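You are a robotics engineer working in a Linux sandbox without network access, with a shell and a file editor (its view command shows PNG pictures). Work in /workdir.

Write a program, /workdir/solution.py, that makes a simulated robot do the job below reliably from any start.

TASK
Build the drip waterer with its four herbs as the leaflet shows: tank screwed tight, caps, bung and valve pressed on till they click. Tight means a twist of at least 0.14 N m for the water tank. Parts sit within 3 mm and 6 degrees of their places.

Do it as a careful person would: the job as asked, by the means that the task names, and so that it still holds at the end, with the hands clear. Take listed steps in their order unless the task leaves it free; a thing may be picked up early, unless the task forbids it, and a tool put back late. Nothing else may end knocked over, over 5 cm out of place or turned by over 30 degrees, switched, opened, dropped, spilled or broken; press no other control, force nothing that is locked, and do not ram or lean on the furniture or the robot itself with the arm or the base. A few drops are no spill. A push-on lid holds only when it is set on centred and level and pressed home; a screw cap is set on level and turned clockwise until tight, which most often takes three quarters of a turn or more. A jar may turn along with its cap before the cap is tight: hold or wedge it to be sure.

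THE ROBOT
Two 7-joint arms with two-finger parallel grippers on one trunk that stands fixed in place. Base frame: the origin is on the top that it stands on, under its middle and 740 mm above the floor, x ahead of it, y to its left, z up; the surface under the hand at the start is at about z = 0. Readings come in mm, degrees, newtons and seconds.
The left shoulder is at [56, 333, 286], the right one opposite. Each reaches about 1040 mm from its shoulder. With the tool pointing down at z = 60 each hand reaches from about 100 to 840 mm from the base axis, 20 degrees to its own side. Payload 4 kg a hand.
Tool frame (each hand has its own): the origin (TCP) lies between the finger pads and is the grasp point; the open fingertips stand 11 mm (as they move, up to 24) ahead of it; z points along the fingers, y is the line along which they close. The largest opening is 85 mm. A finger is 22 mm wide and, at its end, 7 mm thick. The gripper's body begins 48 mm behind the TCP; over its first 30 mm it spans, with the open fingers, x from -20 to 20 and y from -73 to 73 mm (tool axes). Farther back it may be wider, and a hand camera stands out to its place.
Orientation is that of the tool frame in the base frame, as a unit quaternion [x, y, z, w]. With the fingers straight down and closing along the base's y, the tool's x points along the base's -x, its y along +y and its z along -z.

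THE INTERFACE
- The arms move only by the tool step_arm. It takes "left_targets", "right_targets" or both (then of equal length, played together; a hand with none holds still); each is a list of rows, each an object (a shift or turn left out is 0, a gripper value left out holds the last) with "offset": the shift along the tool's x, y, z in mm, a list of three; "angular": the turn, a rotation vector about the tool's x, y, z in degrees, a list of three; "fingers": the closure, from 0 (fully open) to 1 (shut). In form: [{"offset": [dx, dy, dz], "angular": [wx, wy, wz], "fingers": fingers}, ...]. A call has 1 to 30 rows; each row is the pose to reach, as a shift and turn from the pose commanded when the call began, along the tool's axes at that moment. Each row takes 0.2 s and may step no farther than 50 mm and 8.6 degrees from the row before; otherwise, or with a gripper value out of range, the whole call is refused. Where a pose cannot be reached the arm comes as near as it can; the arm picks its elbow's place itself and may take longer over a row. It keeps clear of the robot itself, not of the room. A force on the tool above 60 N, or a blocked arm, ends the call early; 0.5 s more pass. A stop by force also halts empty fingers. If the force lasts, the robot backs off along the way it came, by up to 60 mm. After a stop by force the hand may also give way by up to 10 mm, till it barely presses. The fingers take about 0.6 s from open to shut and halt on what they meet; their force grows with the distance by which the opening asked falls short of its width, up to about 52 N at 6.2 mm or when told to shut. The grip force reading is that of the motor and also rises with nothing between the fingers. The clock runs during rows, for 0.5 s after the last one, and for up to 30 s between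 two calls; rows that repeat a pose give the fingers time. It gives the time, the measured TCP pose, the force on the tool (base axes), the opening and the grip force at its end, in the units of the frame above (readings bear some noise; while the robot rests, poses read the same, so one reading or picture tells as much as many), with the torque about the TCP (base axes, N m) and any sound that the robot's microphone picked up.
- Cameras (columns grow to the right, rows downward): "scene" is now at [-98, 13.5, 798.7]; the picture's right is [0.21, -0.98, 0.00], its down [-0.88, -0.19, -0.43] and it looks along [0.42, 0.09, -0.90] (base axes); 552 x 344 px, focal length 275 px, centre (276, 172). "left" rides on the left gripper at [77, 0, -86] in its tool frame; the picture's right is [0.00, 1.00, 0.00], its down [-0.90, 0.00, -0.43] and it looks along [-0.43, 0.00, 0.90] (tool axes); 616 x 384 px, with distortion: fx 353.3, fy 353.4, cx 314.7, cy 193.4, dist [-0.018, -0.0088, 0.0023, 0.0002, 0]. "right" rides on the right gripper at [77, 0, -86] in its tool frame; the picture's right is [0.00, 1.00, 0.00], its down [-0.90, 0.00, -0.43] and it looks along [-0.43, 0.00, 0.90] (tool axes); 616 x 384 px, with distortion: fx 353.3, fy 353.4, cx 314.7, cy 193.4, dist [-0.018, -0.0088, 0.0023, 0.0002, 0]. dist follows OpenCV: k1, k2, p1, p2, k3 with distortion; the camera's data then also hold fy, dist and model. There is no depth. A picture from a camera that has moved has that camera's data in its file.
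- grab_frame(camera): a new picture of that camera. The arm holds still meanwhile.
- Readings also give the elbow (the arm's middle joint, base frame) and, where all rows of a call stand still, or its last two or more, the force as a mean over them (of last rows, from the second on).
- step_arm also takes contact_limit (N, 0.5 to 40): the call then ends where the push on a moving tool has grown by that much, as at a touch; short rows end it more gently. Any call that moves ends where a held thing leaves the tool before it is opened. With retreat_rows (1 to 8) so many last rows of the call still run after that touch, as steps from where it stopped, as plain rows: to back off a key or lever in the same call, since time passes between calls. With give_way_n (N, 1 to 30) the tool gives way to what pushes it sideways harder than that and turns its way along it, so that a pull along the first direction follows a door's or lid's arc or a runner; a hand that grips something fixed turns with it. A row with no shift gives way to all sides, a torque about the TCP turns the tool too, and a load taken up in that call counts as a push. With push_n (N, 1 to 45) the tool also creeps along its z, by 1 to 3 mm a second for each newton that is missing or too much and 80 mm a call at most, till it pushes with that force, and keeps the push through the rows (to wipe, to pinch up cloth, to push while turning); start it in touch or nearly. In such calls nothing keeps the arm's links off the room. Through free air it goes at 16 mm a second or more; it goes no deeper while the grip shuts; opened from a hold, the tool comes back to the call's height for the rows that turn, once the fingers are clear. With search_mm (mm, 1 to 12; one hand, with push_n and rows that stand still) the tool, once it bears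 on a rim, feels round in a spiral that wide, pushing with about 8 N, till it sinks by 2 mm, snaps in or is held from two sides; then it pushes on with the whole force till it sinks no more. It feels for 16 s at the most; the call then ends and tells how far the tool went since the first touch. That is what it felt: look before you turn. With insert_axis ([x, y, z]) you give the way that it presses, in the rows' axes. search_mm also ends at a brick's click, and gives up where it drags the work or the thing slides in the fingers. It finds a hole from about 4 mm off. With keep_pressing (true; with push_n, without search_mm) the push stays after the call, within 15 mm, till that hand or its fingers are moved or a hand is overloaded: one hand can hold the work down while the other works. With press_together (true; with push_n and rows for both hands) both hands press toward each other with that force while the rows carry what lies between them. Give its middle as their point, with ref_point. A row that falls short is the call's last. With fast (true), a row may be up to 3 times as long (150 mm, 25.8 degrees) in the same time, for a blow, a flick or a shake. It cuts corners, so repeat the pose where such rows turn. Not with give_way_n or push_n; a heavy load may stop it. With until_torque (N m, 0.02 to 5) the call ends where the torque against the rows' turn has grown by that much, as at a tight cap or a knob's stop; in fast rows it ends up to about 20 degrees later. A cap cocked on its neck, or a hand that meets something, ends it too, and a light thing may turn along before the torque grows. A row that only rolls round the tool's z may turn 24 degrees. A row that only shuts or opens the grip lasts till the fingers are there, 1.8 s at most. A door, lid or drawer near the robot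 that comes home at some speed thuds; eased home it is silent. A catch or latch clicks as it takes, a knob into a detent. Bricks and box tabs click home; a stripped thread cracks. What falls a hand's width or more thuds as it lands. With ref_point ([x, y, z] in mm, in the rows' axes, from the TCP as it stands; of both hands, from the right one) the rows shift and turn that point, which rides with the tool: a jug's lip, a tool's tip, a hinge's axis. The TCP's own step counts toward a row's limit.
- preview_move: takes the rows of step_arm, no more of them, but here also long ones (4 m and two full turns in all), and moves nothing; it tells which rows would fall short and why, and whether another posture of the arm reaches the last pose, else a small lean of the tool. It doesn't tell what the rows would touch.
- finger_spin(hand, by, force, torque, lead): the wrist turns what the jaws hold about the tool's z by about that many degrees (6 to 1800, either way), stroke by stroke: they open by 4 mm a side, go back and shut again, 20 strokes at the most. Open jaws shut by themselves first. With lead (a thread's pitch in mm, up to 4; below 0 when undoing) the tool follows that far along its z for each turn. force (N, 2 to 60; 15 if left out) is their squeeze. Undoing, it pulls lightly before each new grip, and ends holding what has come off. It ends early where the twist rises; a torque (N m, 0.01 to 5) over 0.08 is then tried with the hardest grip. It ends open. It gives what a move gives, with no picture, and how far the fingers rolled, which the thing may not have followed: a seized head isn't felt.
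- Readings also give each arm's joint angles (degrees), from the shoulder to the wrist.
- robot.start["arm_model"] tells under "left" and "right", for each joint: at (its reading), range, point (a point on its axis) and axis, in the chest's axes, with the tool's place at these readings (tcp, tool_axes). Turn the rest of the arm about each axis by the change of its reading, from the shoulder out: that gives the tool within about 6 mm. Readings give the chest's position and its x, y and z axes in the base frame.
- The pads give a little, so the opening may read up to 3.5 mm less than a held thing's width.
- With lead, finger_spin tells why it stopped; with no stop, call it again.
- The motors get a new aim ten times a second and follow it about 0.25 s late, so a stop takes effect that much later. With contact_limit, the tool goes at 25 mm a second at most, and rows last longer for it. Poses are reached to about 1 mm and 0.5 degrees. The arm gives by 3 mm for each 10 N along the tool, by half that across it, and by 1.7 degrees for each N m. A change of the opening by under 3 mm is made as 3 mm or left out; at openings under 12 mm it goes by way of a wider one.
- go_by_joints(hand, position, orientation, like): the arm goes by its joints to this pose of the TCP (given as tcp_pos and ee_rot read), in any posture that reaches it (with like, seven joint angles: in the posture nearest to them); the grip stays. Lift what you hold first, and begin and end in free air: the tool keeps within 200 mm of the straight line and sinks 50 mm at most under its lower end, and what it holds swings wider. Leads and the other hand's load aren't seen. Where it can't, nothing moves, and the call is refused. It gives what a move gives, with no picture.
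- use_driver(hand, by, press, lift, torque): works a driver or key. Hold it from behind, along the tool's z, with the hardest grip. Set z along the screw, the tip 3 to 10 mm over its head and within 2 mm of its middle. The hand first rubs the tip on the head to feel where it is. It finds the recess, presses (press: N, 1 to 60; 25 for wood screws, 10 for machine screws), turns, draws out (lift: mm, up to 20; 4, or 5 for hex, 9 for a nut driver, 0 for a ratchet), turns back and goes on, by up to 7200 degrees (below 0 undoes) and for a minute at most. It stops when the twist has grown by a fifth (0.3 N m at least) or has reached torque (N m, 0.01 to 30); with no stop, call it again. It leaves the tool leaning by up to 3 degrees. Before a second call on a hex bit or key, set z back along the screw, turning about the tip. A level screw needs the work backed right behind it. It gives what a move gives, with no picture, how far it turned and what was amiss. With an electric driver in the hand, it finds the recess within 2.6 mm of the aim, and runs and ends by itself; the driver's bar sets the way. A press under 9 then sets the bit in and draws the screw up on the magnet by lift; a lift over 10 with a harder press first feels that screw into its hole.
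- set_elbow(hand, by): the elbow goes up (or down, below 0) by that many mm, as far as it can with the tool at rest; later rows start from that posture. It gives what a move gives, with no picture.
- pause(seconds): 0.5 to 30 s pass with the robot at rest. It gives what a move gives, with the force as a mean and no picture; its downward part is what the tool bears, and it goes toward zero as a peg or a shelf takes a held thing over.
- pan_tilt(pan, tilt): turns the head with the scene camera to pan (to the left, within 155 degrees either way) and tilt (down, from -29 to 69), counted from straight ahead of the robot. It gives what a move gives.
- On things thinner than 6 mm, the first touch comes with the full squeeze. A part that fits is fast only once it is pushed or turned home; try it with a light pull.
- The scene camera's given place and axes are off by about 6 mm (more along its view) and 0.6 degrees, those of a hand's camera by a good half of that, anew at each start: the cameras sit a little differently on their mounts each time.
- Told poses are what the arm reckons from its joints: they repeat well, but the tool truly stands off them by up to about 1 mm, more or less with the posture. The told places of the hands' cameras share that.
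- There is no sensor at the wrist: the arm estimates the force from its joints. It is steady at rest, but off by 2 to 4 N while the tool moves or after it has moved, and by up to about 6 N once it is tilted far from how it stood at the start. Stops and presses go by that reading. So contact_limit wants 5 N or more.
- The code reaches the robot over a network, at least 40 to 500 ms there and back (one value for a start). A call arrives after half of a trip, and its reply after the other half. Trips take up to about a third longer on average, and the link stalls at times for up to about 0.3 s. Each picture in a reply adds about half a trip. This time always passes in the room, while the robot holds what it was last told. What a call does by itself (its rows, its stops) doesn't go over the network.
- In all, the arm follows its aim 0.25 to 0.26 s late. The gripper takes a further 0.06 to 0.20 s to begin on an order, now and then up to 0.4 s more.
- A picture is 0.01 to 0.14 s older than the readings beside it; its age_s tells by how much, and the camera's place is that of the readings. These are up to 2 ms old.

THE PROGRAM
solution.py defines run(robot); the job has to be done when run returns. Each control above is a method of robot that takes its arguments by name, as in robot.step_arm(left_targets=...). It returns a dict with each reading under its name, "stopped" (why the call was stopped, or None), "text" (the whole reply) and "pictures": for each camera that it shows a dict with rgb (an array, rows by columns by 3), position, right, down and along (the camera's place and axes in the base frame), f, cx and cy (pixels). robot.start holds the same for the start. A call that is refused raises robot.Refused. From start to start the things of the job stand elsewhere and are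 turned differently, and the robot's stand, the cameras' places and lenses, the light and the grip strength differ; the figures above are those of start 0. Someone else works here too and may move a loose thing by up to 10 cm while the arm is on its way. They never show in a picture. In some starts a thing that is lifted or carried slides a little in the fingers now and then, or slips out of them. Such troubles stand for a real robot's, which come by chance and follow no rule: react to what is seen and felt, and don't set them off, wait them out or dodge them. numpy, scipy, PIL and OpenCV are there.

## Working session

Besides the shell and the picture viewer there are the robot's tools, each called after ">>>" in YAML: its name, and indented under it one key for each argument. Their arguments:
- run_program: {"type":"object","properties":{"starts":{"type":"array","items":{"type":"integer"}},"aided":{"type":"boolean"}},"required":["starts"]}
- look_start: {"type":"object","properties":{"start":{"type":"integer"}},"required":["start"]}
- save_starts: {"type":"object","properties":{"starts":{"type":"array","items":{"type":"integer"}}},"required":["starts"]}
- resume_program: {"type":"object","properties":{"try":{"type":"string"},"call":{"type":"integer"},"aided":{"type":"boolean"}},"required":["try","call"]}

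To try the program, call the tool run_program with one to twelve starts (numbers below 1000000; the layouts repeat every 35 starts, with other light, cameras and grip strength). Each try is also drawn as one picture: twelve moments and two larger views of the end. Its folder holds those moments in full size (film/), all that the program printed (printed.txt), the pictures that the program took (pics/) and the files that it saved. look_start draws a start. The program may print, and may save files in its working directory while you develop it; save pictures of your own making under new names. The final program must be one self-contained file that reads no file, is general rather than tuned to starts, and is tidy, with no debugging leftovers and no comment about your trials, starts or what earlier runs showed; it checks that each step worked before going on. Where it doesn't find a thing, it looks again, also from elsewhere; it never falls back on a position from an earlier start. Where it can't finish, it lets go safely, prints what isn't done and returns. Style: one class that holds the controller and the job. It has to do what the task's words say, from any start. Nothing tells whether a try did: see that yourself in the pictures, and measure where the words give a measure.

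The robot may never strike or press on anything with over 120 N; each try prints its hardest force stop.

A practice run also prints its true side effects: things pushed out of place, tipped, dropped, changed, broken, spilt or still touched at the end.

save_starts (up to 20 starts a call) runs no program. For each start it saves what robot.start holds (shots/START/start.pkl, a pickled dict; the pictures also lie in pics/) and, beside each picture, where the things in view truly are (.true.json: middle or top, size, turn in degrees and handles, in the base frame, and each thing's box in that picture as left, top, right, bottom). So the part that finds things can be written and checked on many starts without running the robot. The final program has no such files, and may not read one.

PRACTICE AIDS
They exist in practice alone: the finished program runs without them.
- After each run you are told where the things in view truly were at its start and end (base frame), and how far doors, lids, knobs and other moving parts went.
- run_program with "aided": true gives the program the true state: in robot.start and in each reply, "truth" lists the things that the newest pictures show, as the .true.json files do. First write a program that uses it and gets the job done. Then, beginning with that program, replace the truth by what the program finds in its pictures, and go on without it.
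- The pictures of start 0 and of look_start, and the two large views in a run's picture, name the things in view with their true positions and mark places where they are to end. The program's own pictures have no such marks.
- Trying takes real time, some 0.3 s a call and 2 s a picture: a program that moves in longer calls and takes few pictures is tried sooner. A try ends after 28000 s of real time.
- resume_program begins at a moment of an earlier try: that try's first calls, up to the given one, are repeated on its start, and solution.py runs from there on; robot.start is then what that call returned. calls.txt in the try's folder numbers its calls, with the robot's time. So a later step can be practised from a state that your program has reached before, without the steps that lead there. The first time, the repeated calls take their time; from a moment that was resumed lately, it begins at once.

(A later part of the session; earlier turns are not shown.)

```bash
cd /workdir; cat src/d_arm.py src/e_look.py
```

```text
class Builder:
    """The controller of both arms, and the job."""

    def __init__(self, robot):
        self.robot = robot
        self.readings = dict(robot.start)
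        self.arms = {hand: self.arm_model(hand) for hand in HANDS}
        self.things = []
        self.held = None
        self.random = np.random.default_rng(0)

    # ------------------------------------------------------------------- kinematics

    def arm_model(self, hand):
        model, chest = self.readings["arm_model"][hand], np.array(self.readings["chest position"]) * UP
        axes, tool = unit(np.array(model["axis"], float)), shift(*np.add(model["tcp"], chest))
        tool[:3, :3] = Rotation.from_matrix(np.transpose(model["tool_axes"])).as_matrix()
        arm = Record(hand=hand, at=np.array(model["at"]), axes=axes, points=np.add(model["point"], chest), tool=tool,
                     limits=np.array(model["range"], float), cross=np.array([np.cross(np.eye(3), a) for a in axes]),
                     mount=np.eye(4), calibrated=False, parked=False)
        arm.limits[1, 0] = -55
        straight, points, axes = (value[0] for value in self.forward(arm, np.zeros((1, 7))))
        arm.straight, arm.signs = straight[:3, :3], np.sign(axes[range(7), [2, 1, 2, 1, 2, 1, 2]])
        arm.shoulder = np.r_[points[0, :2], points[1, 2]]
        arm.lengths = np.diff([points[1, 2], points[3, 2], points[5, 2], straight[2, 3]])
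        arm.column = [lathe([(0, 48), (230, 48)], at=shift(*points[0, :2])),
                      lathe([(200, 70), (340, 70)], at=shift(*points[0, :2]))]
        return arm

    @staticmethod
    def forward(arm, joints):
        """Tool poses, and the joints' points and axes, for rows of joint angles."""
        angles = np.radians(joints - arm.at)[:, :, None, None]
        turns = np.eye(3) + np.sin(angles) * arm.cross + (1 - np.cos(angles)) * (arm.cross @ arm.cross)
        pose, points, axes = np.tile(np.eye(4), (len(joints), 1, 1)), [], []
        for k in range(7):
            points.append(pose[:, :3, :3] @ arm.points[k] + pose[:, :3, 3])
            axes.append(pose[:, :3, :3] @ arm.axes[k])
            pose[:, :3, :3] = pose[:, :3, :3] @ turns[:, k]
            pose[:, :3, 3] = points[k] - pose[:, :3, :3] @ arm.points[k]
        return pose @ arm.tool, np.stack(points, 1), np.stack(axes, 1)

    def follow(self, arm, joints, tools, rounds=5):
        """Moves the joints by the least amount to the tool poses; also tells which get there."""
        for _ in range(rounds):
            now, points, axes = self.forward(arm, joints)
            spin = tools[:, :3, :3] @ now[:, :3, :3].transpose(0, 2, 1)
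            error = np.c_[(tools - now)[:, :3, 3] / 1000, (spin - spin.transpose(0, 2, 1))[:, [2, 0, 1], [1, 2, 0]] / 2]
            slopes = np.concatenate([np.cross(axes, now[:, None, :3, 3] - points) / 1000, axes], 2)
            square = slopes.transpose(0, 2, 1) @ slopes + 1e-5 * np.eye(6)
            step = np.degrees(slopes @ np.linalg.solve(square, error[..., None]))[..., 0]
            joints = joints + step * np.minimum(1, 20 / (np.abs(step).max(1, keepdims=True) + 1e-9))
        spare = np.minimum(joints - arm.limits[:, 0], arm.limits[:, 1] - joints)
        return joints, (np.abs(error).max(1) < 1e-3) & np.all(spare > [6, 4, 6, 2.5, 6, 4, 6], 1) & (joints[:, 3] > 16)

    def postures(self, arm, tools):
        """Joint angles that reach the tool poses, with the elbow swung to many places, and each one's pose."""
        upper, fore, hand = arm.lengths
        reach = tools[:, :3, 3] - hand * tools[:, :3, 2] - arm.shoulder
        bends = ((reach ** 2).sum(1) - upper ** 2 - fore ** 2) / (2 * upper * fore)
        pairs = grid(np.flatnonzero((bends > -0.85) & (bends < 0.97)), np.arange(-90, 91, 18))
        index, swing = pairs[:, 0], np.radians(pairs[:, 1:])
        bend, out = np.arccos(bends[index, None]), unit(reach[index])
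        high = unit(UP - out * out[:, 2:])
        high = np.cos(swing) * high + np.sin(swing) * np.cross(out, high)
        lift = np.arctan2(fore * np.sin(bend), upper + fore * np.cos(bend))
        frames = [np.stack([np.sin(a) * out - np.cos(a) * high, np.cross(high, out),
                            np.cos(a) * out + np.sin(a) * high], 2) for a in (lift, lift - bend)]
        wrist = frames[1].transpose(0, 2, 1) @ tools[index, :3, :3] @ arm.straight.T
        seeds = np.vstack([np.c_[a, bend, b] for a in zyz(frames[0]) for b in zyz(wrist)])
        index = np.tile(index, 4)
        joints, good = self.follow(arm, (np.degrees(seeds) * arm.signs + 180) % 360 - 180, tools[index], 4)
        return joints[good], index[good]

    # --------------------------------------------------------------------- readings

    def joints(self, arm):
        return np.array(self.readings[arm.hand + "_joint angles"], float)

    def tool(self, arm):
        pose = shift(*self.readings[arm.hand + "_tcp_pos"])
        pose[:3, :3] = Rotation.from_quat(self.readings[arm.hand + "_ee_rot"]).as_matrix()
        return pose

    def opening(self, arm):
        return float(np.clip(self.readings[arm.hand + "_opening"], 0, 85))

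    def other(self, arm):
        return self.arms[HANDS[arm.hand == HANDS[0]]]

    # ------------------------------------------------------------------- free space

    def links(self, arm):
        """The upper arm and forearm as they stand now."""
        points = self.forward(arm, self.joints(arm)[None])[1][0]
        pieces = []
        for start, end, radius in ((points[1], points[3], 68), (points[3], points[5], 62)):
            at = shift(*start) @ turn(*angle(UP, end - start) * unit(np.cross(UP, end - start)))
            pieces.append(lathe([(-50, radius), (np.linalg.norm(end - start) + 50, radius)], at=at, sides=8))
        return pieces

    def solids(self, arm=None, without=(), seeing=False, parked=True):
        """What is in an arm's way, or in the way of a camera."""
        placed = [(thing.pose, piece) for thing in self.things
                  if not any(thing is skipped for skipped in without) and (seeing or thing.state != "held")
                  for piece in SHAPES[thing.kind].pieces]
        placed += [(np.eye(4), piece) for piece in (MAST if seeing else MAST + HEAD_ROOM)]
        for each in self.arms.values():
            placed += [(np.eye(4), piece) for piece in each.column]
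            if seeing or (parked and each is not arm):
                placed += [(np.eye(4), piece) for piece in self.links(each)]
                body = HAND_BODY[:1] if each is arm else HAND_BODY
                placed += [(self.tool(each), piece) for piece in body + fingers(self.opening(each))]
        return gather(placed)

    @staticmethod
    def hand_balls(opening, cargo=None):
        """Balls that fill the hand and what it carries, a (kind, pose in the tool) pair."""
        centres, radii = balls(fingers(opening) + HAND_BODY)
        if cargo is None:
            return centres, radii
        inner, sizes = balls(SHAPES[cargo[0]].pieces)
        return np.vstack([centres, apply(cargo[1], inner)]), np.r_[radii, sizes]

    @staticmethod
    def hand_gaps(tools, hand, solids):
        """Room between the hand, at each tool pose, and each of the solids near it."""
        centres, radii = hand
        size = (np.linalg.norm(centres + 110 * UP, axis=1) + radii).max()
        near = (gaps(apply(tools, -110 * UP[None]), np.array([size]), solids) < 40).any(0)
        near[0] = True
        return gaps(apply(tools, centres), radii, Record(**{key: part[near] for key, part in vars(solids).items()}))

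    def arm_gaps(self, arm, joints, solids):
        """The least room between the links and the solids, or between the hand and its own upper arm."""
        tools, points, _ = self.forward(arm, joints)
        shoulder, elbow, wrist = points[:, 1, None], points[:, 3, None], points[:, 5, None]
        upper = shoulder + np.array([0.45, 0.65, 0.85, 1])[:, None] * (elbow - shoulder)
        fore = elbow + np.array([0.2, 0.4, 0.6, 0.8, 1])[:, None] * (wrist - elbow)
        room = gaps(np.concatenate([upper, fore], 1), np.array([55, 55, 68, 74, 66, 52, 50, 58, 64.0]), solids).min(1)
        hand = apply(tools, np.array([[0, 0, -10], [0, 0, -80], [55, 0, -120], [0, 0, -190.0]]))
        own = np.linalg.norm(hand[:, :, None] - upper[:, None], axis=3).min((1, 2)) - 125
        return np.minimum(room, own)

    def options(self, arm, starts, ends, hands, solids, near=0.5):
        """Postures for straight moves from the start poses to the end poses, with their costs in seconds.

        hands: the hand's balls on the way and at the end.
        """
        steps = [(starts, hands[0], 8.0), (0.6 * starts + 0.4 * ends, hands[0], near),
                 (0.25 * starts + 0.75 * ends, hands[0], near), (ends, hands[0], near), (ends, hands[1], near)]
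        alive, cost = np.arange(len(starts)), np.zeros(len(starts))
        for tools, hand, least in steps[::-1]:
            if len(alive):
                room = self.hand_gaps(tools[alive], hand, solids)
                cost[alive] += 2 * np.exp(-np.maximum(room[:, 1:], 0) / 6).sum(1)
                alive = alive[room.min(1) > least]
        first, index = self.postures(arm, starts[alive])
        index = alive[index]
        last, good = self.follow(arm, first, ends[index], 4)
        first, last, index = first[good], last[good], index[good]
        if not len(index):
            return None
        room = np.minimum(self.arm_gaps(arm, first, solids), self.arm_gaps(arm, last, solids))
        spare = np.minimum(*(np.minimum(q - arm.limits[:, 0], arm.limits[:, 1] - q) for q in (first, last)))
        cost = (cost[index] + 20 * np.exp(-room / 25) + (8 * np.exp(-spare / [12, 6, 12, 3, 12, 6, 12])).sum(1)
                + 12 * np.exp(-np.minimum(np.abs(first[:, 5]), np.abs(last[:, 5])) / 10)
                + np.abs(last - first).max(1) / 8)
        good = room > 12
        return Record(joints=first[good], index=index[good], cost=cost[good]) if good.any() else None

    @staticmethod
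    def duration(a, b):
        return cdist(np.atleast_2d(a), np.atleast_2d(b), "chebyshev") / 20

    def route(self, arm, goal):
        """Joint angles to pass on a free way from here to the goal, or None."""
        solids = self.solids(arm)
        cargo = (self.held.thing.kind, self.held.grip) if self.held and self.held.arm is arm else None
        hand = self.hand_balls(self.opening(arm), cargo)

        def room(joints):
            tools = self.forward(arm, joints)[0]
            free = np.minimum(self.hand_gaps(tools, hand, solids).min(1), self.arm_gaps(arm, joints, solids))
            return np.minimum(free, tools[:, 0, 3] - self.one("bench").pose[0, 3] - BAY[0, 0]) if cargo else free

        def passable(a, b):
            tcp = self.forward(arm, np.linspace(a, b, 9))[0][:, :3, 3]
            length = max(np.linalg.norm(np.diff(tcp, axis=0), axis=1).sum(), 4 * np.abs(b - a).max())
            joints = np.linspace(a, b, 3 + int(length / 14))
            from_ends = np.abs(joints[:, None] - ends).max(2)
            needed = np.minimum(16, (at_ends - 1 + 0.7 * from_ends).min(1))
            return all(np.all(room(joints[k::3]) > needed[k::3]) for k in (1, 0, 2))

        ends = np.array([self.joints(arm), goal])
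        at_ends, tools, nodes, raised = room(ends), self.forward(arm, ends)[0], [ends], ends
        for height in (50, 110, 180, 260):
            raised, good = self.follow(arm, raised, shift(z=height) @ tools, 6)
            nodes.append(raised[good])
        nodes, verdicts = np.vstack(nodes), {}
        for scatter in (0, 15, 25, 40, 60):
            if scatter:
                share = self.random.random((60, 1))
                extra = ends[0] + share * (ends[1] - ends[0]) + self.random.normal(0, scatter, (60, 7))
                extra = np.clip(extra, arm.limits[:, 0] + 10, arm.limits[:, 1] - 10)
                nodes = np.vstack([nodes, extra[room(extra) > 30][:20]])
            times = self.duration(nodes, nodes) + cdist(nodes, nodes) / 200 + 1
            for (a, b), verdict in verdicts.items():
                times[a, b] = times[b, a] = times[a, b] * verdict
            for _ in range(40):
                before = dijkstra(times, indices=0, return_predecessors=True)[1]
                if before[1] < 0:
                    break
                path = [1]
                while path[0]:
                    path.insert(0, before[path[0]])
                for a, b in zip(path, path[1:]):
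                    if (a, b) not in verdicts:
                        verdicts[a, b] = passable(nodes[a], nodes[b])
                    if not verdicts[a, b]:
                        times[a, b] = times[b, a] = 0
                        break
                else:
                    return nodes[path[1:]]
        return None

    # ----------------------------------------------------------------------- motion

    def command(self, name, **arguments):
        """Calls the robot, keeps the readings and notices when a held part has gone."""
        reply = getattr(self.robot, name)(**arguments)
        self.readings.update(reply)
        if self.held:
            arm, thing = self.held.arm, self.held.thing
            thing.pose = self.tool(arm) @ self.held.grip
            if self.opening(arm) < SHAPES[thing.kind].width - 3.4:
                self.forget(thing)
                self.held = None
                raise RuntimeError(f"the {thing.kind} slipped out of the fingers")
        return reply

    def glide(self, arm, *goals, pace=30.0, opening=None, **limits):
        """Moves the tool straight to each pose in turn, by up to pace mm a row."""
        moves = [np.zeros(6)]
        for goal in goals:
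            move = untwist(inverse(self.tool(arm)) @ goal)
            way = move - moves[-1]
            count = int(max(np.linalg.norm(way[:3]) / pace, np.linalg.norm(way[3:]) / 6)) + 1
            moves += list(np.linspace(moves[-1], move, count + 1)[1:])
        grip = {} if opening is None else {"fingers": float(np.clip(1 - opening / 85, 0, 1))}
        rows = [{"offset": list(move[:3]), "angular": list(move[3:]), **grip} for move in moves[1:]]
        return self.command("step_arm", **{arm.hand + "_targets": rows}, **limits)

    def set_fingers(self, arm, opening):
        rows = [{"fingers": float(np.clip(1 - opening / 85, 0, 1))}] * 2
        return self.command("step_arm", **{arm.hand + "_targets": rows})

    def swing(self, arm, goal, splits=3):
        """Moves straight in the joints, in pieces if the tool's path bends far."""
        start = self.joints(arm)
        tools = self.forward(arm, np.linspace(start, goal, 11))[0]
        tcp = tools[:, :3, 3]
        bulge = np.linalg.norm(tcp - np.linspace(tcp[0], tcp[-1], 11), axis=1).max()
        if not splits or (bulge < 150 and tcp[:, 2].min() > tcp[[0, -1], 2].min() - 35):
            try:
                reply = self.command("go_by_joints", hand=arm.hand, position=list(tcp[-1]), like=list(goal),
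                                     orientation=list(Rotation.from_matrix(tools[-1, :3, :3]).as_quat()))
            except self.robot.Refused as refusal:
                if not splits:
                    raise RuntimeError(f"a move was refused: {refusal}") from refusal
            else:
                if reply["stopped"]:
                    raise RuntimeError(f"a move was stopped: {reply['stopped']}")
                return
        self.swing(arm, (start + goal) / 2, splits - 1)
        self.swing(arm, goal, splits - 1)

    def travel(self, arm, choices):
        """Goes to the cheapest of the postures that has a free way to it; tells which, or None."""
        goals, costs = choices.joints, choices.cost.copy()
        for _ in range(4):
            best = np.argmin(costs)
            if np.isinf(costs[best]):
                break
            way = self.route(arm, goals[best])
            if way is not None:
                for joints in way:
                    self.swing(arm, joints)
                return best
            costs[np.abs(goals - goals[best]).max(1) < 35] = np.inf
        return None

    def park(self, arm):
        """Folds the arm up high, over its own side of the bench."""
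        outward = np.sign(arm.shoulder[1])
        tools = np.array([shift(*arm.shoulder) @ turn(z=outward * bearing) @ shift(out, 0, 230) @ pointing(yaw, tilt)
                          for bearing in (-8, 10, 30, 60) for out in (230, 300)
                          for yaw, tilt in ((0, 30), (180, -30), (90, 0), (-90, 0))])
        hand = self.hand_balls(85)
        found = self.options(arm, tools, tools, (hand, hand), self.solids(arm), near=25)
        points = self.forward(arm, found.joints)[1]
        inward = -outward * (points[:, 3, 1] + tools[found.index, 1, 3] - 2 * arm.shoulder[1])
        found.cost += inward / 40 + self.duration(self.joints(arm), found.joints)[0]
        arm.parked = self.travel(arm, found) is not None

    def handover(self, arm):
        """What it costs to work with this arm next."""
        return 12 * (not self.other(arm).parked) + 15 * (not arm.calibrated)

    def engage(self, arm):
        """Makes an arm the working one: the other is parked, and its own camera is calibrated."""
        if not self.other(arm).parked:
            self.park(self.other(arm))
        arm.parked = False
        if self.one("base") and not arm.calibrated:
            arm.calibrated = True
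            self.calibrate(arm)

    # ---------------------------------------------------------------------- looking

    def one(self, kind):
        return next((thing for thing in self.things if thing.kind == kind), None)

    def add(self, kind, pose, state):
        self.things.append(Record(kind=kind, pose=pose, state=state, parent=None, range=1000.0))
        return self.things[-1]

    def forget(self, thing):
        self.things = [kept for kept in self.things if kept is not thing]

    def picture(self, arm=None):
        """A new picture from a hand's camera, or else from the head's."""
        name = arm.hand if arm else "scene"
        shot = self.robot.grab_frame(camera=name)["pictures"][name]
        camera = shift(*shot["position"])
        camera[:3, :3] = Rotation.from_matrix(np.c_[shot["right"], shot["down"], shot["along"]]).as_matrix()
        rgb = cv2.GaussianBlur(shot["rgb"].astype(np.float32), (0, 0), 0.6)
        return Record(arm=arm, camera=camera @ arm.mount if arm else camera, rgb=rgb, logs=np.log(rgb + 8),
                      focal=np.array([shot["f"], shot.get("fy", shot["f"])]), centre=np.array([shot["cx"], shot["cy"]]),
                      distortion=np.array(shot.get("dist", np.zeros(5)), float))

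    def find_bench(self):
        """Finds the bench's far right corner, where the wood ends against the walls."""
        pitch, depth = 5, 800
        xs, ys = np.arange(-450, 1100, pitch), np.arange(-1500, 600, pitch)
        close = (np.abs(xs - 200) < 250)[:, None] & (np.abs(ys) < 420)
        wood = np.zeros((len(xs), len(ys)))
        pan = self.readings["head pan, tilt"][0]
        for aim in (pan - 35, pan):
            self.command("pan_tilt", pan=aim, tilt=62)
            view = self.picture()
            shown = from_above(view, open_pixels(view, self.solids(seeing=True)).astype(np.float32), xs, ys, 0) > 0.9
            warmth = from_above(view, view.logs[..., 0] - view.logs[..., 1], xs, ys, 0)
            usual = np.percentile(warmth[shown & close], 60) if (shown & close).any() else 0.3
            wood += shown * np.clip(warmth - usual + 0.055, -0.04, 0.04)
        total = np.cumsum(np.cumsum(wood[:, ::-1], 1)[:, ::-1], 0)
        inside = total[depth // pitch:] - total[:-depth // pitch]
        row, column = np.unravel_index(np.argmax(inside), inside.shape)
        self.add("bench", shift(xs[row] + depth, ys[column]), "fixed")

    def viewpoints(self, arm, target, distances, avoid, parked):
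        """Postures in which the arm's camera shows the target well."""
        cameras = np.array([shift(*target) @ turn(z=bearing) @ turn(y=lean) @ shift(z=distance) @ turn(z=yaw - bearing)
                            @ turn(x=172) for distance in distances for lean in (0, 20, 38)
                            for bearing in (range(0, 360, 60) if lean else [0]) for yaw in range(0, 360, 45)])
        tools, rays = cameras @ inverse(CAMERA), cameras[:, :3, 3] - target
        blocking = self.solids(arm, self.of_state("unseen") + [self.one("base")], parked=parked)
        sight = gaps(target + np.linspace(0.2, 1, 14)[:, None] * rays[:, None], np.zeros(14), blocking).min(1)
        keep = (tools[:, 2, 2] < -0.5) & (tools[:, 0, 3] > -40) & (sight > min(8, sight.max() - 1))
        tools, rays, hand = tools[keep], rays[keep], self.hand_balls(85)
        found = self.options(arm, tools, tools, (hand, hand), self.solids(arm, parked=parked), near=15)
        if found:
            extra = angle(rays, UP) / 8 + np.maximum(0, 130 - tools[:, 2, 3]) / 4
            for tool in avoid:
                extra += np.maximum(0, 100 - angle(tools[:, :3, 1], tool[:3, 1])) / 4
            found.cost += extra[found.index] + self.duration(self.joints(arm), found.joints)[0]
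        return found

    def look_at(self, target, distances, arm=None, avoid=()):
        """Takes a picture of a point with the arm that does it best, not from the tool poses to avoid."""
        target = np.array(target, float)
        arms = [arm]
        if arm is None:
            costs = [(self.viewpoints(each, target, distances, avoid, False), each) for each in self.arms.values()]
            costs = [(found.cost.min() + self.handover(each), each) for found, each in costs if found]
            arms = [each for _, each in sorted(costs, key=lambda pair: pair[0])]
        for each in arms:
            self.engage(each)
            found = self.viewpoints(each, target, distances, avoid, True)
            if found and self.travel(each, found) is not None:
                return self.picture(each)
        return None

    def sweep(self, cells, centre, distances, radius=190):
        """Yields pictures until every cell of the bench top has been in one, or can't be seen."""
        while len(cells):
            crowd = (cdist(cells, cells) < radius).sum(1)
            target = cells[np.argmax(crowd - np.linalg.norm(cells - centre, axis=1) / 12)]
            view = self.look_at(target, distances)
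            done = np.linalg.norm(cells - target, axis=1) < 45
            if view:
                eye, solids = view.camera[:3, 3], self.solids(view.arm, self.of_state("unseen", "loose"), seeing=True)
                done |= (framed(view, project(view, cells), 30) & ~hidden(eye, cells + 20 * UP, solids, pad=12)
                         & (angle(eye - cells, UP) < 45))
                yield view
            cells = cells[~done]

    def of_state(self, *states):
        return [thing for thing in self.things if thing.state in states]

    def bay_cells(self, pitch=40):
        """Points all over the free bench top between the right wall and the neighbouring kit."""
        cells = grid(*(np.arange(low + pitch / 2, high, pitch) for low, high in BAY.T), [0.0])
        cells = apply(self.one("bench").pose, cells)
        solids = self.solids(without=self.of_state("unseen", "loose"), parked=False)
        return cells[gaps(cells[:, None] + 22 * UP, np.zeros(1), solids).min(1) > 15]
```

```bash
cd /workdir; cat src/f_find.py src/g_handle.py; cat build.py
```

```text
    # ---------------------------------------------------------------------- finding

    def update(self, thing, pose):
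        """Gives a thing a new pose; what sits on it goes along."""
        for child in self.things:
            if child.parent is thing:
                self.update(child, pose @ inverse(thing.pose) @ child.pose)
        thing.pose = pose

    def fit(self, view, thing, spread, frame=None, reach=3.0):
        solids = self.solids(view.arm, [thing], seeing=True)
        return align([(view, solids)], thing.kind, thing.pose, spread, frame, reach)

    def colours(self, view, past):
        """The evidence in a picture, where it shows this kit's bay past the given things."""
        solids = self.solids(view.arm, past + self.of_state("unseen"), seeing=True)
        return evidence(view, open_pixels(view, solids, self.one("bench").pose))

    def find_fixture(self, kind, guess, distances, slack):
        """Finds the leaflet or the rack near a guessed pose."""
        best, tools = None, []
        for _ in range(3):
            view = self.look_at(guess[:3, 3], distances, avoid=tools)
            if view:
                tools.append(self.tool(view.arm))
                maps, pose = self.colours(view, [self.one(kind)]), guess
                for room, turns in ((slack, range(-9, 10, 3)), (15, np.arange(-2, 2.1, 0.5))):
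                    found = match(view, maps, kind, [pose @ turn(z=by) for by in turns], room, size=160)
                    pose = found.pose
                found.view = view
                best = found if best is None or found.quality > best.quality else best
                if found.quality > 0.5 and found.shown > 0.8:
                    break
        if best is None or best.quality < 0.25:
            raise RuntimeError(f"the {kind} wasn't found")
        return best

    def find_base(self, centre, radius):
        """Sweeps the bench round a point till the base shows, and gives its pose but for quarter turns."""
        base, cells = self.one("base"), self.bay_cells()
        for view in self.sweep(cells[np.linalg.norm(cells - centre, axis=1) < radius], centre, (520, 600)):
            maps = self.colours(view, self.of_state("loose", "seated") + [base])
            for place in blobs(view, maps, "base")[:2]:
                found = recognise(view, maps, "base", *place[:2], 70)
                if found.shown > 0.7 and found.quality > (0.3 if base else 0.5):
                    return found.pose
        raise RuntimeError("the base wasn't found")

    def calibrate(self, arm):
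        """Measures the base, and how the arm's camera sits on its mount, in pictures from all round."""
        base, sights, tools = self.one("base"), [], []
        for _ in range(4):
            view = self.look_at(base.pose[:3, 3] + 25 * UP, (290, 360), arm, tools)
            if view:
                sights.append((view, self.solids(arm, [base], seeing=True)))
                tools.append(self.tool(arm))
        if not sights:
            return
        first = not self.other(arm).calibrated
        if first:
            base.pose = align(sights[:1], "base", base.pose, [8, 8, 0, 0, 0, 3], reach=12).pose
        fit = align(sights, "base", base.pose, [5, 5, 0, 0, 0, 2] if first else [1, 1, 0, 0, 0, 0.3], reach=8,
                    mount_spread=[2.5, 2.5, 2.5, 0.4, 0.4, 0.4])
        if fit.support < 0.45:
            arm.calibrated = False
            raise RuntimeError("the base isn't where it was")
        arm.mount = arm.mount @ fit.mount
        self.update(base, fit.pose)
        if first:
            for view, _ in sights:
                view.camera = view.camera @ fit.mount
            turns = [base.pose @ turn(z=by) for by in (0, 90, 180, 270)]
            base.pose = max(turns, key=lambda pose: sum(hollow(*sight, pose @ DRAIN @ shift(z=28.5), 5.9) for sight in sights))

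    def spot(self, view):
        """Checks the loose things that a picture should show, and notes the new ones in it."""
        known = [thing for thing in self.of_state("loose") if SHAPES[thing.kind].count]
        maps, eye = self.colours(view, known), view.camera[:3, 3]
        for thing in sorted(known, key=lambda thing: -SHAPES[thing.kind].size):
            centre = middle(thing.kind, thing.pose)
            distance = np.linalg.norm(centre - eye)
            if not framed(view, project(view, centre[None]), -40)[0]:
                continue
            found = recognise(view, maps, thing.kind, *centre[:2], 12)
            if found.shown > 0.8 and found.quality < 0.25 and distance < max(450, 1.2 * thing.range):
                self.forget(thing)
                continue
            if found.quality > 0.4 and distance / found.shown ** 3 < 1.2 * thing.range:
                thing.pose, thing.range = same_turn(thing, found.pose), distance / found.shown ** 3
            erase(view, maps, thing.kind, thing.pose)
        for kind, form in SHAPES.items():
            for place in blobs(view, maps, kind) if form.count else ():
                found = recognise(view, maps, kind, *place[:2], 0.7 * form.size)
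                self.log.append((kind, found))
                if found.shown > 0.6 and found.quality > 0.45:
                    self.add(kind, found.pose, "loose").range = np.linalg.norm(place - eye) / found.shown ** 3
                    erase(view, maps, kind, found.pose)

    def lacking(self, kinds):
        return [kind for kind in kinds if sum(thing.kind == kind for thing in self.things) < SHAPES[kind].count]

    def search(self, kinds, centre, distances=(430, 520)):
        """Sweeps the bench outward from a point till all parts of these kinds are known."""
        for view in self.sweep(self.bay_cells(), centre, distances):
            self.spot(view)
            if not self.lacking(kinds):
                break

    def survey(self):
        """Finds the bench, what stands on it and all parts."""
        self.find_bench()
        bench = self.one("bench")
        unseen = self.add("unseen", bench.pose, "unseen")
        for arm in self.arms.values():
            self.glide(arm, shift(z=max(0, 370 - self.tool(arm)[2, 3])) @ self.tool(arm), opening=85)
        leaflet = self.find_fixture("leaflet", bench.pose @ LEAFLET_ON_BENCH, (540, 620), 110)
        self.add("leaflet", leaflet.pose, "fixed")
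        self.add("base", self.find_base(leaflet.pose[:3, 3] - [240, 30, 0], 700), "fixed")
        self.forget(unseen)
        self.add("unseen", shift(z=-400) @ bench.pose, "unseen")

    # --------------------------------------------------------------------- handling

    def descents(self, arm, kind, ends, rise, solids):
        """Postures for coming down to any of the tool poses round a part, with the opening to use."""
        width, found = SHAPES[kind].width, None
        for opening, extra in ((width + 15, 0), (width + 7, 6)):
            hands = self.hand_balls(opening), self.hand_balls(width)
            more = self.options(arm, shift(z=rise) @ ends, ends, hands, solids)
            if more:
                more.cost, more.opening = more.cost + extra, np.full(len(more.cost), opening)
                found = join([found, more])
            if found and found.cost.min() < 6:
                break
        return found

    def plan(self, arm, kind, pose, goal, solids, seated):
        """Ways for an arm to pick a part up such that it can then set it down at the goal."""
        form, ways = SHAPES[kind], []
        change = angle(pose[:3, 2], goal[:3, 2])
        for lean in range(-165, 180, 15):
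            froms, tos = spun(kind, pose, lean), spun(kind, goal, lean)
            if not len(froms) or not len(tos):
                continue
            tilts = [angle((poses[0] @ pointing(0, lean))[:3, 2], -UP) for poses in (froms, tos)]
            if max(tilts) > change / 2 + (21 if change > 45 else 32) or (seated and kind == "tank" and lean):
                continue
            grip, share = hold(kind, lean, [above_bench(froms[0]), (UP, form.reach) if seated else above_bench(tos[0])])
            picks = share > 0.3 and self.descents(arm, kind, froms @ grip, HOVER, solids)
            places = picks and self.descents(arm, kind, tos @ grip, 45, solids)
            if places:
                onward = (self.duration(picks.joints, places.joints) + places.cost).min(1)
                picks.cost += onward + max(tilts) / 3 + 25 * (1 - share)
                picks.spins = inverse(pose) @ froms[picks.index]
                picks.grips = np.tile(grip, (len(onward), 1, 1))
                ways.append(picks)
        return join(ways)

    def reach(self, arm, ways):
        if not ways:
            return None
        ways.cost += self.duration(self.joints(arm), ways.joints)[0]
        return self.travel(arm, ways)

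    def pick(self, arm, thing, goal, seated):
        """Looks at a part from close by and lifts it; tells whether it is then in the hand."""
        form = SHAPES[thing.kind]
        self.engage(arm)
        ways = self.plan(arm, thing.kind, thing.pose, goal, self.solids(arm, [thing]), seated)
        best = self.reach(arm, ways)
        if best is None:
            raise RuntimeError(f"no way to the {thing.kind}")
        if self.opening(arm) < form.width + 25:
            self.set_fingers(arm, 85)
        hover, view = self.tool(arm), self.picture(arm)
        if not self.confirm(view, thing):
            return False
        end = thing.pose @ ways.spins[best] @ ways.grips[best]
        off = untwist(inverse(hover) @ shift(z=HOVER) @ end)
        room = self.hand_gaps(end[None], self.hand_balls(ways.opening[best]), self.solids(arm, [thing]))
        if np.linalg.norm(off[:3]) > 20 or np.linalg.norm(off[3:]) > 12 or room.min() < -0.5:
            return False
        self.glide(arm, shift(z=HOVER - 10) @ end, shift(z=HOVER - 20) @ end, opening=ways.opening[best])
        if not self.glide(arm, end, pace=15, contact_limit=8)["stopped"] or self.tool(arm)[2, 3] < end[2, 3] + 1.5:
            self.set_fingers(arm, form.width - form.squeeze)
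            if abs(self.opening(arm) - form.width + 0.5) < 2.2:
                rest = untwist(inverse(self.tool(arm)) @ end) * [1, 0, 1, 0, 1, 0]
                self.held = Record(arm=arm, thing=thing, grip=twist(rest) @ inverse(ways.grips[best]))
                thing.state = "held"
            else:
                self.set_fingers(arm, form.width + 15)
        self.glide(arm, shift(z=HOVER) @ end, pace=15)
        return bool(self.held)

    def carry(self, goal, rise):
        """Brings the held part to rise above the goal; tells its turn there and how far to open."""
        arm, thing, grip = self.held.arm, self.held.thing, self.held.grip
        poses = spun(thing.kind, goal, np.degrees(np.arctan2(grip[2, 0], -grip[2, 2])))
        ways = self.descents(arm, thing.kind, poses @ inverse(grip), rise, self.solids(arm))
        best = self.reach(arm, ways)
        if best is None:
            raise RuntimeError(f"no way for the {thing.kind} to its place")
        return inverse(goal) @ poses[ways.index[best]], ways.opening[best]

    def measure_held(self, view):
        """Finds how the part now lies in the fingers."""
        tool, thing = self.tool(self.held.arm), self.held.thing
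        frame = tool @ shift(z=fingertip(SHAPES[thing.kind].width) - 12)
        fit = self.fit(view, thing, [1.0, 0.7, 1.5, 0.3, 2.0, 0.3], frame, reach=4)
        if fit.support > 0.35:
            self.held.grip, thing.pose = inverse(tool) @ fit.pose, fit.pose
        return fit

    def let_go(self, opening, state, rise):
        arm, thing = self.held.arm, self.held.thing
        self.held, thing.state = None, state
        self.set_fingers(arm, opening)
        self.glide(arm, shift(z=rise) @ self.tool(arm), pace=12)

    def put_down(self, goal):
        """Sets the held part on the bench."""
        arm = self.held.arm
        spin, opening = self.carry(goal, 45)
        self.measure_held(self.picture(arm))
        end = goal @ spin @ inverse(self.held.grip)
        self.glide(arm, shift(z=10) @ end, shift(z=-1) @ end, pace=10, contact_limit=5)
        self.held.thing.pose = goal
        self.let_go(opening, "loose", HOVER)
import glob
open('/workdir/main.py','w').write(''.join(open(f).read() for f in sorted(glob.glob('/workdir/src/*.py'))))
```

```bash
cd /workdir; cat aided.py; echo ------; cat exp2.py; echo -----; cat rec.py; echo -----; cat vt.py; echo ----; cat exp4.py; cat sv.py; cat t11.py
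```

```text
"""dev: truth-fed stand-in for the survey"""
from main import *
from rec import Rec
import pickle
np.set_printoptions(precision=1,suppress=True,linewidth=200)
NAMES={'waterer base':'base','square post':'post','pipe cross':'cross','potted herb':'herb','dripper':'dripper','tank strainer':'strainer','tank lid':'lid','dripper cap':'cap','water tank':'tank','drain bung':'bung','air valve':'valve'}
def truth_list(r):
    T=r.get('truth') or []
    return T['things'] if isinstance(T,dict) else T
def tpose(t):
    k=NAMES[t['name']]; yaw=t['yaw']+(90 if k=='base' else -90 if t['tilt']>45 else 0)
    return k,resting(k,t['tilt'],yaw,*t['centre'][:2],level=4 if k=='post' else 0)
class Aided(Builder):
    def absorb(s):
        for t in truth_list(s.truth):
            if t['name'] not in NAMES or t['foot_top_z'][0]>8: continue
            k,p=tpose(t); c=middle(k,p)
            same=[x for x in s.things if x.kind==k and (SHAPES[k].count<=1 or np.linalg.norm((middle(k,x.pose)-c)[:2])<20)]
            if not same and len([x for x in s.things if x.kind==k])<max(SHAPES[k].count,1): s.add(k,p,'fixed' if k=='base' else 'loose')
    def picture(s,arm=None):
        rr=s.robot; box={}
        class P:
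            def grab_frame(_,camera): box['r']=rr.grab_frame(camera=camera); return box['r']
        s.robot=P(); v=Builder.picture(s,arm); s.robot=rr; s.truth=box['r']; v.n=rr.n; return v
    def fit(s,view,thing,spread,frame=None,reach=3.0):
        f=Builder.fit(s,view,thing,spread,frame,reach)
        if not hasattr(s,'ff'): s.ff=open('fits.pkl','wb')
        pickle.dump(Record(n=view.n,kind=thing.kind,state=thing.state,pose=thing.pose,spread=spread,frame=frame,reach=reach,fit=f,solids=s.solids(view.arm,[thing],seeing=True),camera=view.camera,hand=view.arm.hand,tool=s.tool(view.arm),opening=s.opening(view.arm),true=s.true(thing.kind,middle(thing.kind,thing.pose))),s.ff); s.ff.flush()
        return f
    def setup(s):
        s.truth=s.robot.start; s.absorb(); post=s.one('post').pose[:3,3]*[1,1,0]
        s.add('bench',shift(*post+[272,-282,0]),'fixed'); s.add('rack',shift(*post+[-26.5,47,0]),'fixed'); s.add('leaflet',shift(*post+[45,330,0]),'fixed')
        s.command('pan_tilt',pan=150,tilt=0); s.picture(); s.absorb()
        for a in s.arms.values(): s.rise(a,380)
        for v in s.sweep(s.bay_cells(),(500,600)):
            s.absorb()
            if len(s.things)>=23: break
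        s.park(s.arms['left']); s.working=s.arms['right']
    def true(s,kind,near):
        T=[t for t in truth_list(s.truth) if NAMES.get(t['name'])==kind]
        return min(T,key=lambda t:np.linalg.norm(np.array(t['centre'])-near)) if T else None
    def say(s,tag,thing):
        c=middle(thing.kind,thing.pose); t=s.true(thing.kind,c)
        print(tag,thing.kind,'est',c,'tilt %.1f'%angle(thing.pose[:3,2],UP),'true',t and (t['centre'],t['yaw'],t['tilt']))
    def confirm(s,view,thing):
        t=s.true(thing.kind,middle(thing.kind,thing.pose))
        if t and np.linalg.norm(middle(thing.kind,thing.pose)[:2]-t['centre'][:2])>8: thing.pose=tpose(t)[1]; print('MOVED'); return False
        round_=not SHAPES[thing.kind].square and thing.pose[2,2]>0.9
        f=s.fit(view,thing,[3,3,0,0,0,0 if round_ else 4],reach=4); 
        if f.support>0.35: thing.pose=f.pose
        s.say(f'[{view.n}] pre sup %.2f n %d'%(f.support,f.count),thing); return True
    def rep(s,arm):
        r=s.readings; h=arm.hand; print('    t',r['time_s'],r[h+'_tcp_pos'],'F',r[h+'_wrist_force'],'M',r[h+'_moment'],'o',r[h+'_opening'],r[h+'_grip_force'],r['stopped'] or '')
------
from aided import *
class X(Aided):
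    def choose(s,kind,goal,seated):
        best=[]
        for th in s.things:
            if th.kind==kind and th.state=='loose':
                for a in s.arms.values():
                    w=s.plan(a,kind,th.pose,goal,s.solids(a,[th],parked=False),seated)
                    if w: best.append((w.cost.min()+10*(a is not s.working),len(best),a,th))
        return min(best)[2:] if best else (None,None)
    def install(s,st):
        parent=s.one(st.parent); goal=shift(z=st.drop)@parent.pose@st.seat
        if st.kind=='tank':
            cells=s.bay_cells(); room=gaps(cells[:,None]+22*UP,np.zeros(1),s.solids(parked=False,without=[s.one('bench')])).min(1)
            spot=cells[np.argmax(np.minimum(room,90)-np.linalg.norm(cells-goal[:3,3],axis=1)/10)]; g=shift(*spot)
            a,th=s.choose('tank',g,False); print('spot',spot,a and a.hand)
            while not s.pick(a,th,g,False): print('again')
            s.put_down(g)
        for k in range(3):
            a,th=s.choose(st.kind,goal,True)
            if a is None: print('NO PLAN',st.kind); return
            if s.pick(a,th,goal,True): break
            print('pick failed'); s.rep(a)
        else: return
        goal=parent.pose@st.seat
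        short=st.drop
        spin,opening=s.carry(shift(z=short)@goal,st.depth-short+15)
        v=s.picture(a); f=s.measure_held(v); s.say(f'[{v.n}] held sup %.2f n %d ch %s'%(f.support,f.count,f.change),th)
        f=s.fit(v,parent,[1.5,1.5,0.5,0,0,0.5 if SHAPES[parent.kind].square or parent.kind=='base' else 0]); 
        if f.support>0.35: s.update(parent,f.pose)
        s.say('    parent sup %.2f n %d ch %s'%(f.support,f.count,f.change),parent)
        goal=parent.pose@st.seat; end=goal@spin@inverse(s.held.grip)
        s.glide(a,shift(z=st.depth+4)@end,pace=10); s.glide(a,shift(z=short-1.5)@end,pace=6,contact_limit=6)
        print('    left',(th.pose-goal)[:3,3]); s.rep(a)
        if st.fixing=='press':
            for F in (20,42):
                s.command('step_arm',**{a.hand+'_targets':[{}]*8},push_n=F,insert_axis=list(-s.tool(a)[2,:3])); print('    left',(th.pose-goal)[:3,3]); s.rep(a)
                if 'click' in s.readings['text']: break
        if st.fixing=='screw':
            s.picture(a); s.say('    set',th); s.held=None
            s.command('finger_spin',hand=a.hand,by=720,force=20,torque=0.22,lead=3); s.rep(a); s.held=Record(arm=a,thing=th)
        s.let_go(opening,'seated',max(60,st.depth+25)); th.pose=goal@spin; th.parent=parent
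        v=s.picture(a); f=s.fit(v,th,[1.5,1.5,1.5,1,1,0.5*SHAPES[th.kind].square]); s.say(f'[{v.n}] done sup %.2f n %d ch %s'%(f.support,f.count,f.change),th)
        if th.kind in('post','cross','tank','strainer','lid') and f.support>0.35:
            th.pose=s.fit(v,th,[1.5,1.5,0.5,0,0,0.5*SHAPES[th.kind].square]).pose
def run(robot):
    b=X(Rec(robot)); b.setup(); print('things',len(b.things))
    for n,st in enumerate(STEPS):
        print('==',n,st.kind,'call',b.robot.n)
        try: b.install(st)
        except RuntimeError as e: print('ERR',e)
        pickle.dump((b.things,{h:(a.mount,a.calibrated) for h,a in b.arms.items()},b.working.hand,b.robot.n),open(f'state{n}.pkl','wb'))
-----
"""records all calls and replies for offline replay"""
import pickle, time
class Rec:
    def __init__(s,robot,verbose=False):
        s._r=robot; s.start=robot.start; s.Refused=robot.Refused; s._f=open('log.pkl','wb'); pickle.dump(robot.start,s._f); s.n=0; s.verbose=verbose
    def __getattr__(s,name):
        def call(**k):
            s.n+=1
            try: r=getattr(s._r,name)(**k)
            except s.Refused as e:
                pickle.dump((name,k,str(e)),s._f); s._f.flush(); print('   REFUSED',name,str(e)[:200]); raise
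            pickle.dump((name,k,r),s._f); s._f.flush()
            std=('left joints','right joints','time_s','left_','right_','chest','head')
            if name!='grab_frame':
                for l in r['text'].split('\n'):
                    if l and not l.startswith(std): print(f'   [{s.n}]',l[:260])
            return r
        return call
def read(path):
    out=[]
    with open(path+'/log.pkl','rb') as f:
        while True:
            try: out.append(pickle.load(f))
            except EOFError: return out[0],out[1:]
class Replay:
    class Refused(Exception): pass
    class End(BaseException): pass
    def __init__(s,path): s.start,s.L=read(path); s.n=0
    def __getattr__(s,name):
        def call(**k):
            if s.n>=len(s.L) or s.L[s.n][0]!=name: raise s.End(f'{s.n} {name}')
            r=s.L[s.n][2]; s.n+=1
            if isinstance(r,str): raise s.Refused(r)
            return r
        return call
-----
from main import *
import main, pickle, lib0
from mont import mont
np.set_printoptions(precision=2,suppress=True,linewidth=200)
def mkview(p,mount=np.eye(4),gain=None):
    cam=np.eye(4); cam[:3,:3]=Rotation.from_matrix(np.c_[p['right'],p['down'],p['along']]).as_matrix(); cam[:3,3]=p['position']
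    rgb=cv2.GaussianBlur(p['rgb'].astype(np.float32),(0,0),0.6)
    return Record(camera=cam@mount,told=cam,rgb=rgb,logs=np.log(rgb+8),focal=np.array([p['f'],p.get('fy',p['f'])]),centre=np.array([p['cx'],p['cy']]),distortion=np.array(p.get('dist',np.zeros(5)),float))
def handsolids(v,w): 
    tool=v.told@inverse(CAMERA); return gather([(tool,f) for f in fingers(w)])
def draw(v,items,solids,crop=True,size=(600,440),pad=14):
    U=[];N=[]
    for kind,pose in items:
        P,n,c=outline(v,kind,pose,solids)
        if len(P): U.append(project(v,apply(pose,P))); N.append(n)
    if not U: U=[np.array([[0,0],[615,383.]])]; N=[np.zeros((2,2))]
    U=np.vstack(U); N=np.vstack(N); H,W=v.rgb.shape[:2]
    lo=np.clip(U.min(0)-pad,0,[W-16,H-14]).astype(int); hi=np.clip(U.max(0)+pad,lo+10,[W,H]).astype(int)
    if not crop: lo=np.array([0,0]); hi=np.array([W,H])
    sc=min(size[0]/(hi-lo)[0],size[1]/(hi-lo)[1])
    im=cv2.resize(np.ascontiguousarray(v.rgb[lo[1]:hi[1],lo[0]:hi[0],::-1]),None,fx=sc,fy=sc,interpolation=cv2.INTER_CUBIC); im=(255*(im.clip(0,255)/255.)**0.65).astype('uint8')
    for u,n in zip(U,N):
        a=(u-lo+0.5)*sc-0.5; cv2.line(im,tuple(a.round().astype(int).tolist()),tuple((a+n*(3 if crop else 0)).round().astype(int).tolist()),(255,255,0),1)
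    return im
import rec
def fits(d):
    st,L=rec.read(d); out=[]
    with open(d+'/fits.pkl','rb') as f:
        while True:
            try: r=pickle.load(f)
            except EOFError: return out
            r.view=mkview(L[r.n-1][2]['pictures'][r.hand]); r.view.camera=r.camera; r.run=d; out.append(r)
def label(im,t): cv2.putText(im,t,(3,14),0,0.45,(0,255,255),1); return im
----
from aided import *
def run(robot):
    b=Aided(Rec(robot)); s=b
    s.truth=s.robot.start; s.absorb(); post=s.one('post').pose[:3,3]*[1,1,0]
    s.add('bench',shift(*post+[272,-282,0]),'fixed'); s.add('rack',shift(*post+[-26.5,47,0]),'fixed'); s.add('leaflet',shift(*post+[45,330,0]),'fixed')
    s.command('pan_tilt',pan=150,tilt=0); s.picture(); s.absorb()
    for a in s.arms.values(): s.rise(a,380)
    V=[]
    try:
        for v in s.sweep(s.bay_cells(),(500,600)):
            s.absorb(); V.append((v.arm.hand,dict((k,x) for k,x in b.readings.items() if k not in('pictures',)),b.robot.n))
            if len(V)>=9: break
    except RuntimeError as e: print(e)
    pickle.dump((b.things,V),open('views.pkl','wb')); print(len(V),len(b.things))
"""survey pictures for offline detector work"""
from vt import *
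from mock import Mock
import glob
def surveys(pattern='runs/016_*'):
    for d in sorted(glob.glob(pattern)):
        st,L=rec.read(d); things,V=pickle.load(open(d+'/views.pkl','rb'))
        m=Mock(0); m.start=st; b=Builder(m); views=[]
        for hand,R,n in V: views.append((hand,R,L[n-1][2]))
        yield d,b,things,views
def take(b,hand,R,reply):
    b.readings.update(R); b.robot.grab_frame=lambda camera:reply
    return b.picture(b.arms[hand])
from sv import *
import time,sys
G={};B={}; ims=[]
for d,b,things,views in surveys(*sys.argv[1:]):
    b.things=[t for t in things if t.kind in('bench','rack','leaflet','post','base')]; t0=time.time(); hist=[]
    for h,a in b.arms.items():
        base=b.one('base'); S=[]
        for hand,R,rep in views:
            if hand==h: v=take(b,hand,R,rep); S.append((v,b.solids(a,[base],seeing=True)))
        if S: f=align(S,'base',base.pose,[.3,.3,0,0,0,.3],reach=14,mount_spread=[2.5,2.5,2.5,.4,.4,.4]); a.mount=f.mount if f.support>.3 else a.mount
    for hand,R,rep in views:
        v=take(b,hand,R,rep); b.log=[]; b.spot(v); hist.append(len(b.things))
        for k,f in b.log:
            if f.shown>0.6:
                c=middle(k,f.pose); e=min(np.linalg.norm((middle(k,t.pose)-c)[:2]) for t in things if t.kind==k)
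                (G if e<15 else B).setdefault(k,[]).append(round(float(f.quality),2))
                if (e>15 and f.quality>0.25) or (e<15 and f.quality<0.45): ims.append(label(draw(v,[(k,f.pose)],b.solids(v.arm,b.things,seeing=True),size=(200,200),pad=15),f'{d[-3:]} {k} {f.quality:.2f} {"ok" if e<15 else "BAD"}'))
    out=[]
    for t in things:
        e=min([np.linalg.norm((middle(t.kind,t.pose)-middle(x.kind,x.pose))[:2]) for x in b.things if x.kind==t.kind]+[999])
        if e>9: out.append(f'{t.kind}:{e:.0f}')
        if e>30:
            for hand,R,rep in views:
                v=take(b,hand,R,rep)
                if framed(v,project(v,middle(t.kind,t.pose)[None]),5)[0]: ims.insert(0,label(draw(v,[(t.kind,t.pose)],gather([(np.eye(4),MAST[0])]),size=(200,200),pad=25),f'{d[-3:]} MISS'))
    print(d[-8:],hist,out,'%.1fs'%((time.time()-t0)/len(views)))
for k in G: print(k,'good',sorted(G[k])[:6],np.median(G[k]),'bad',sorted(B.get(k,[]))[-6:])
if ims: mont(ims[:32],'tmp/a.png',8)
```

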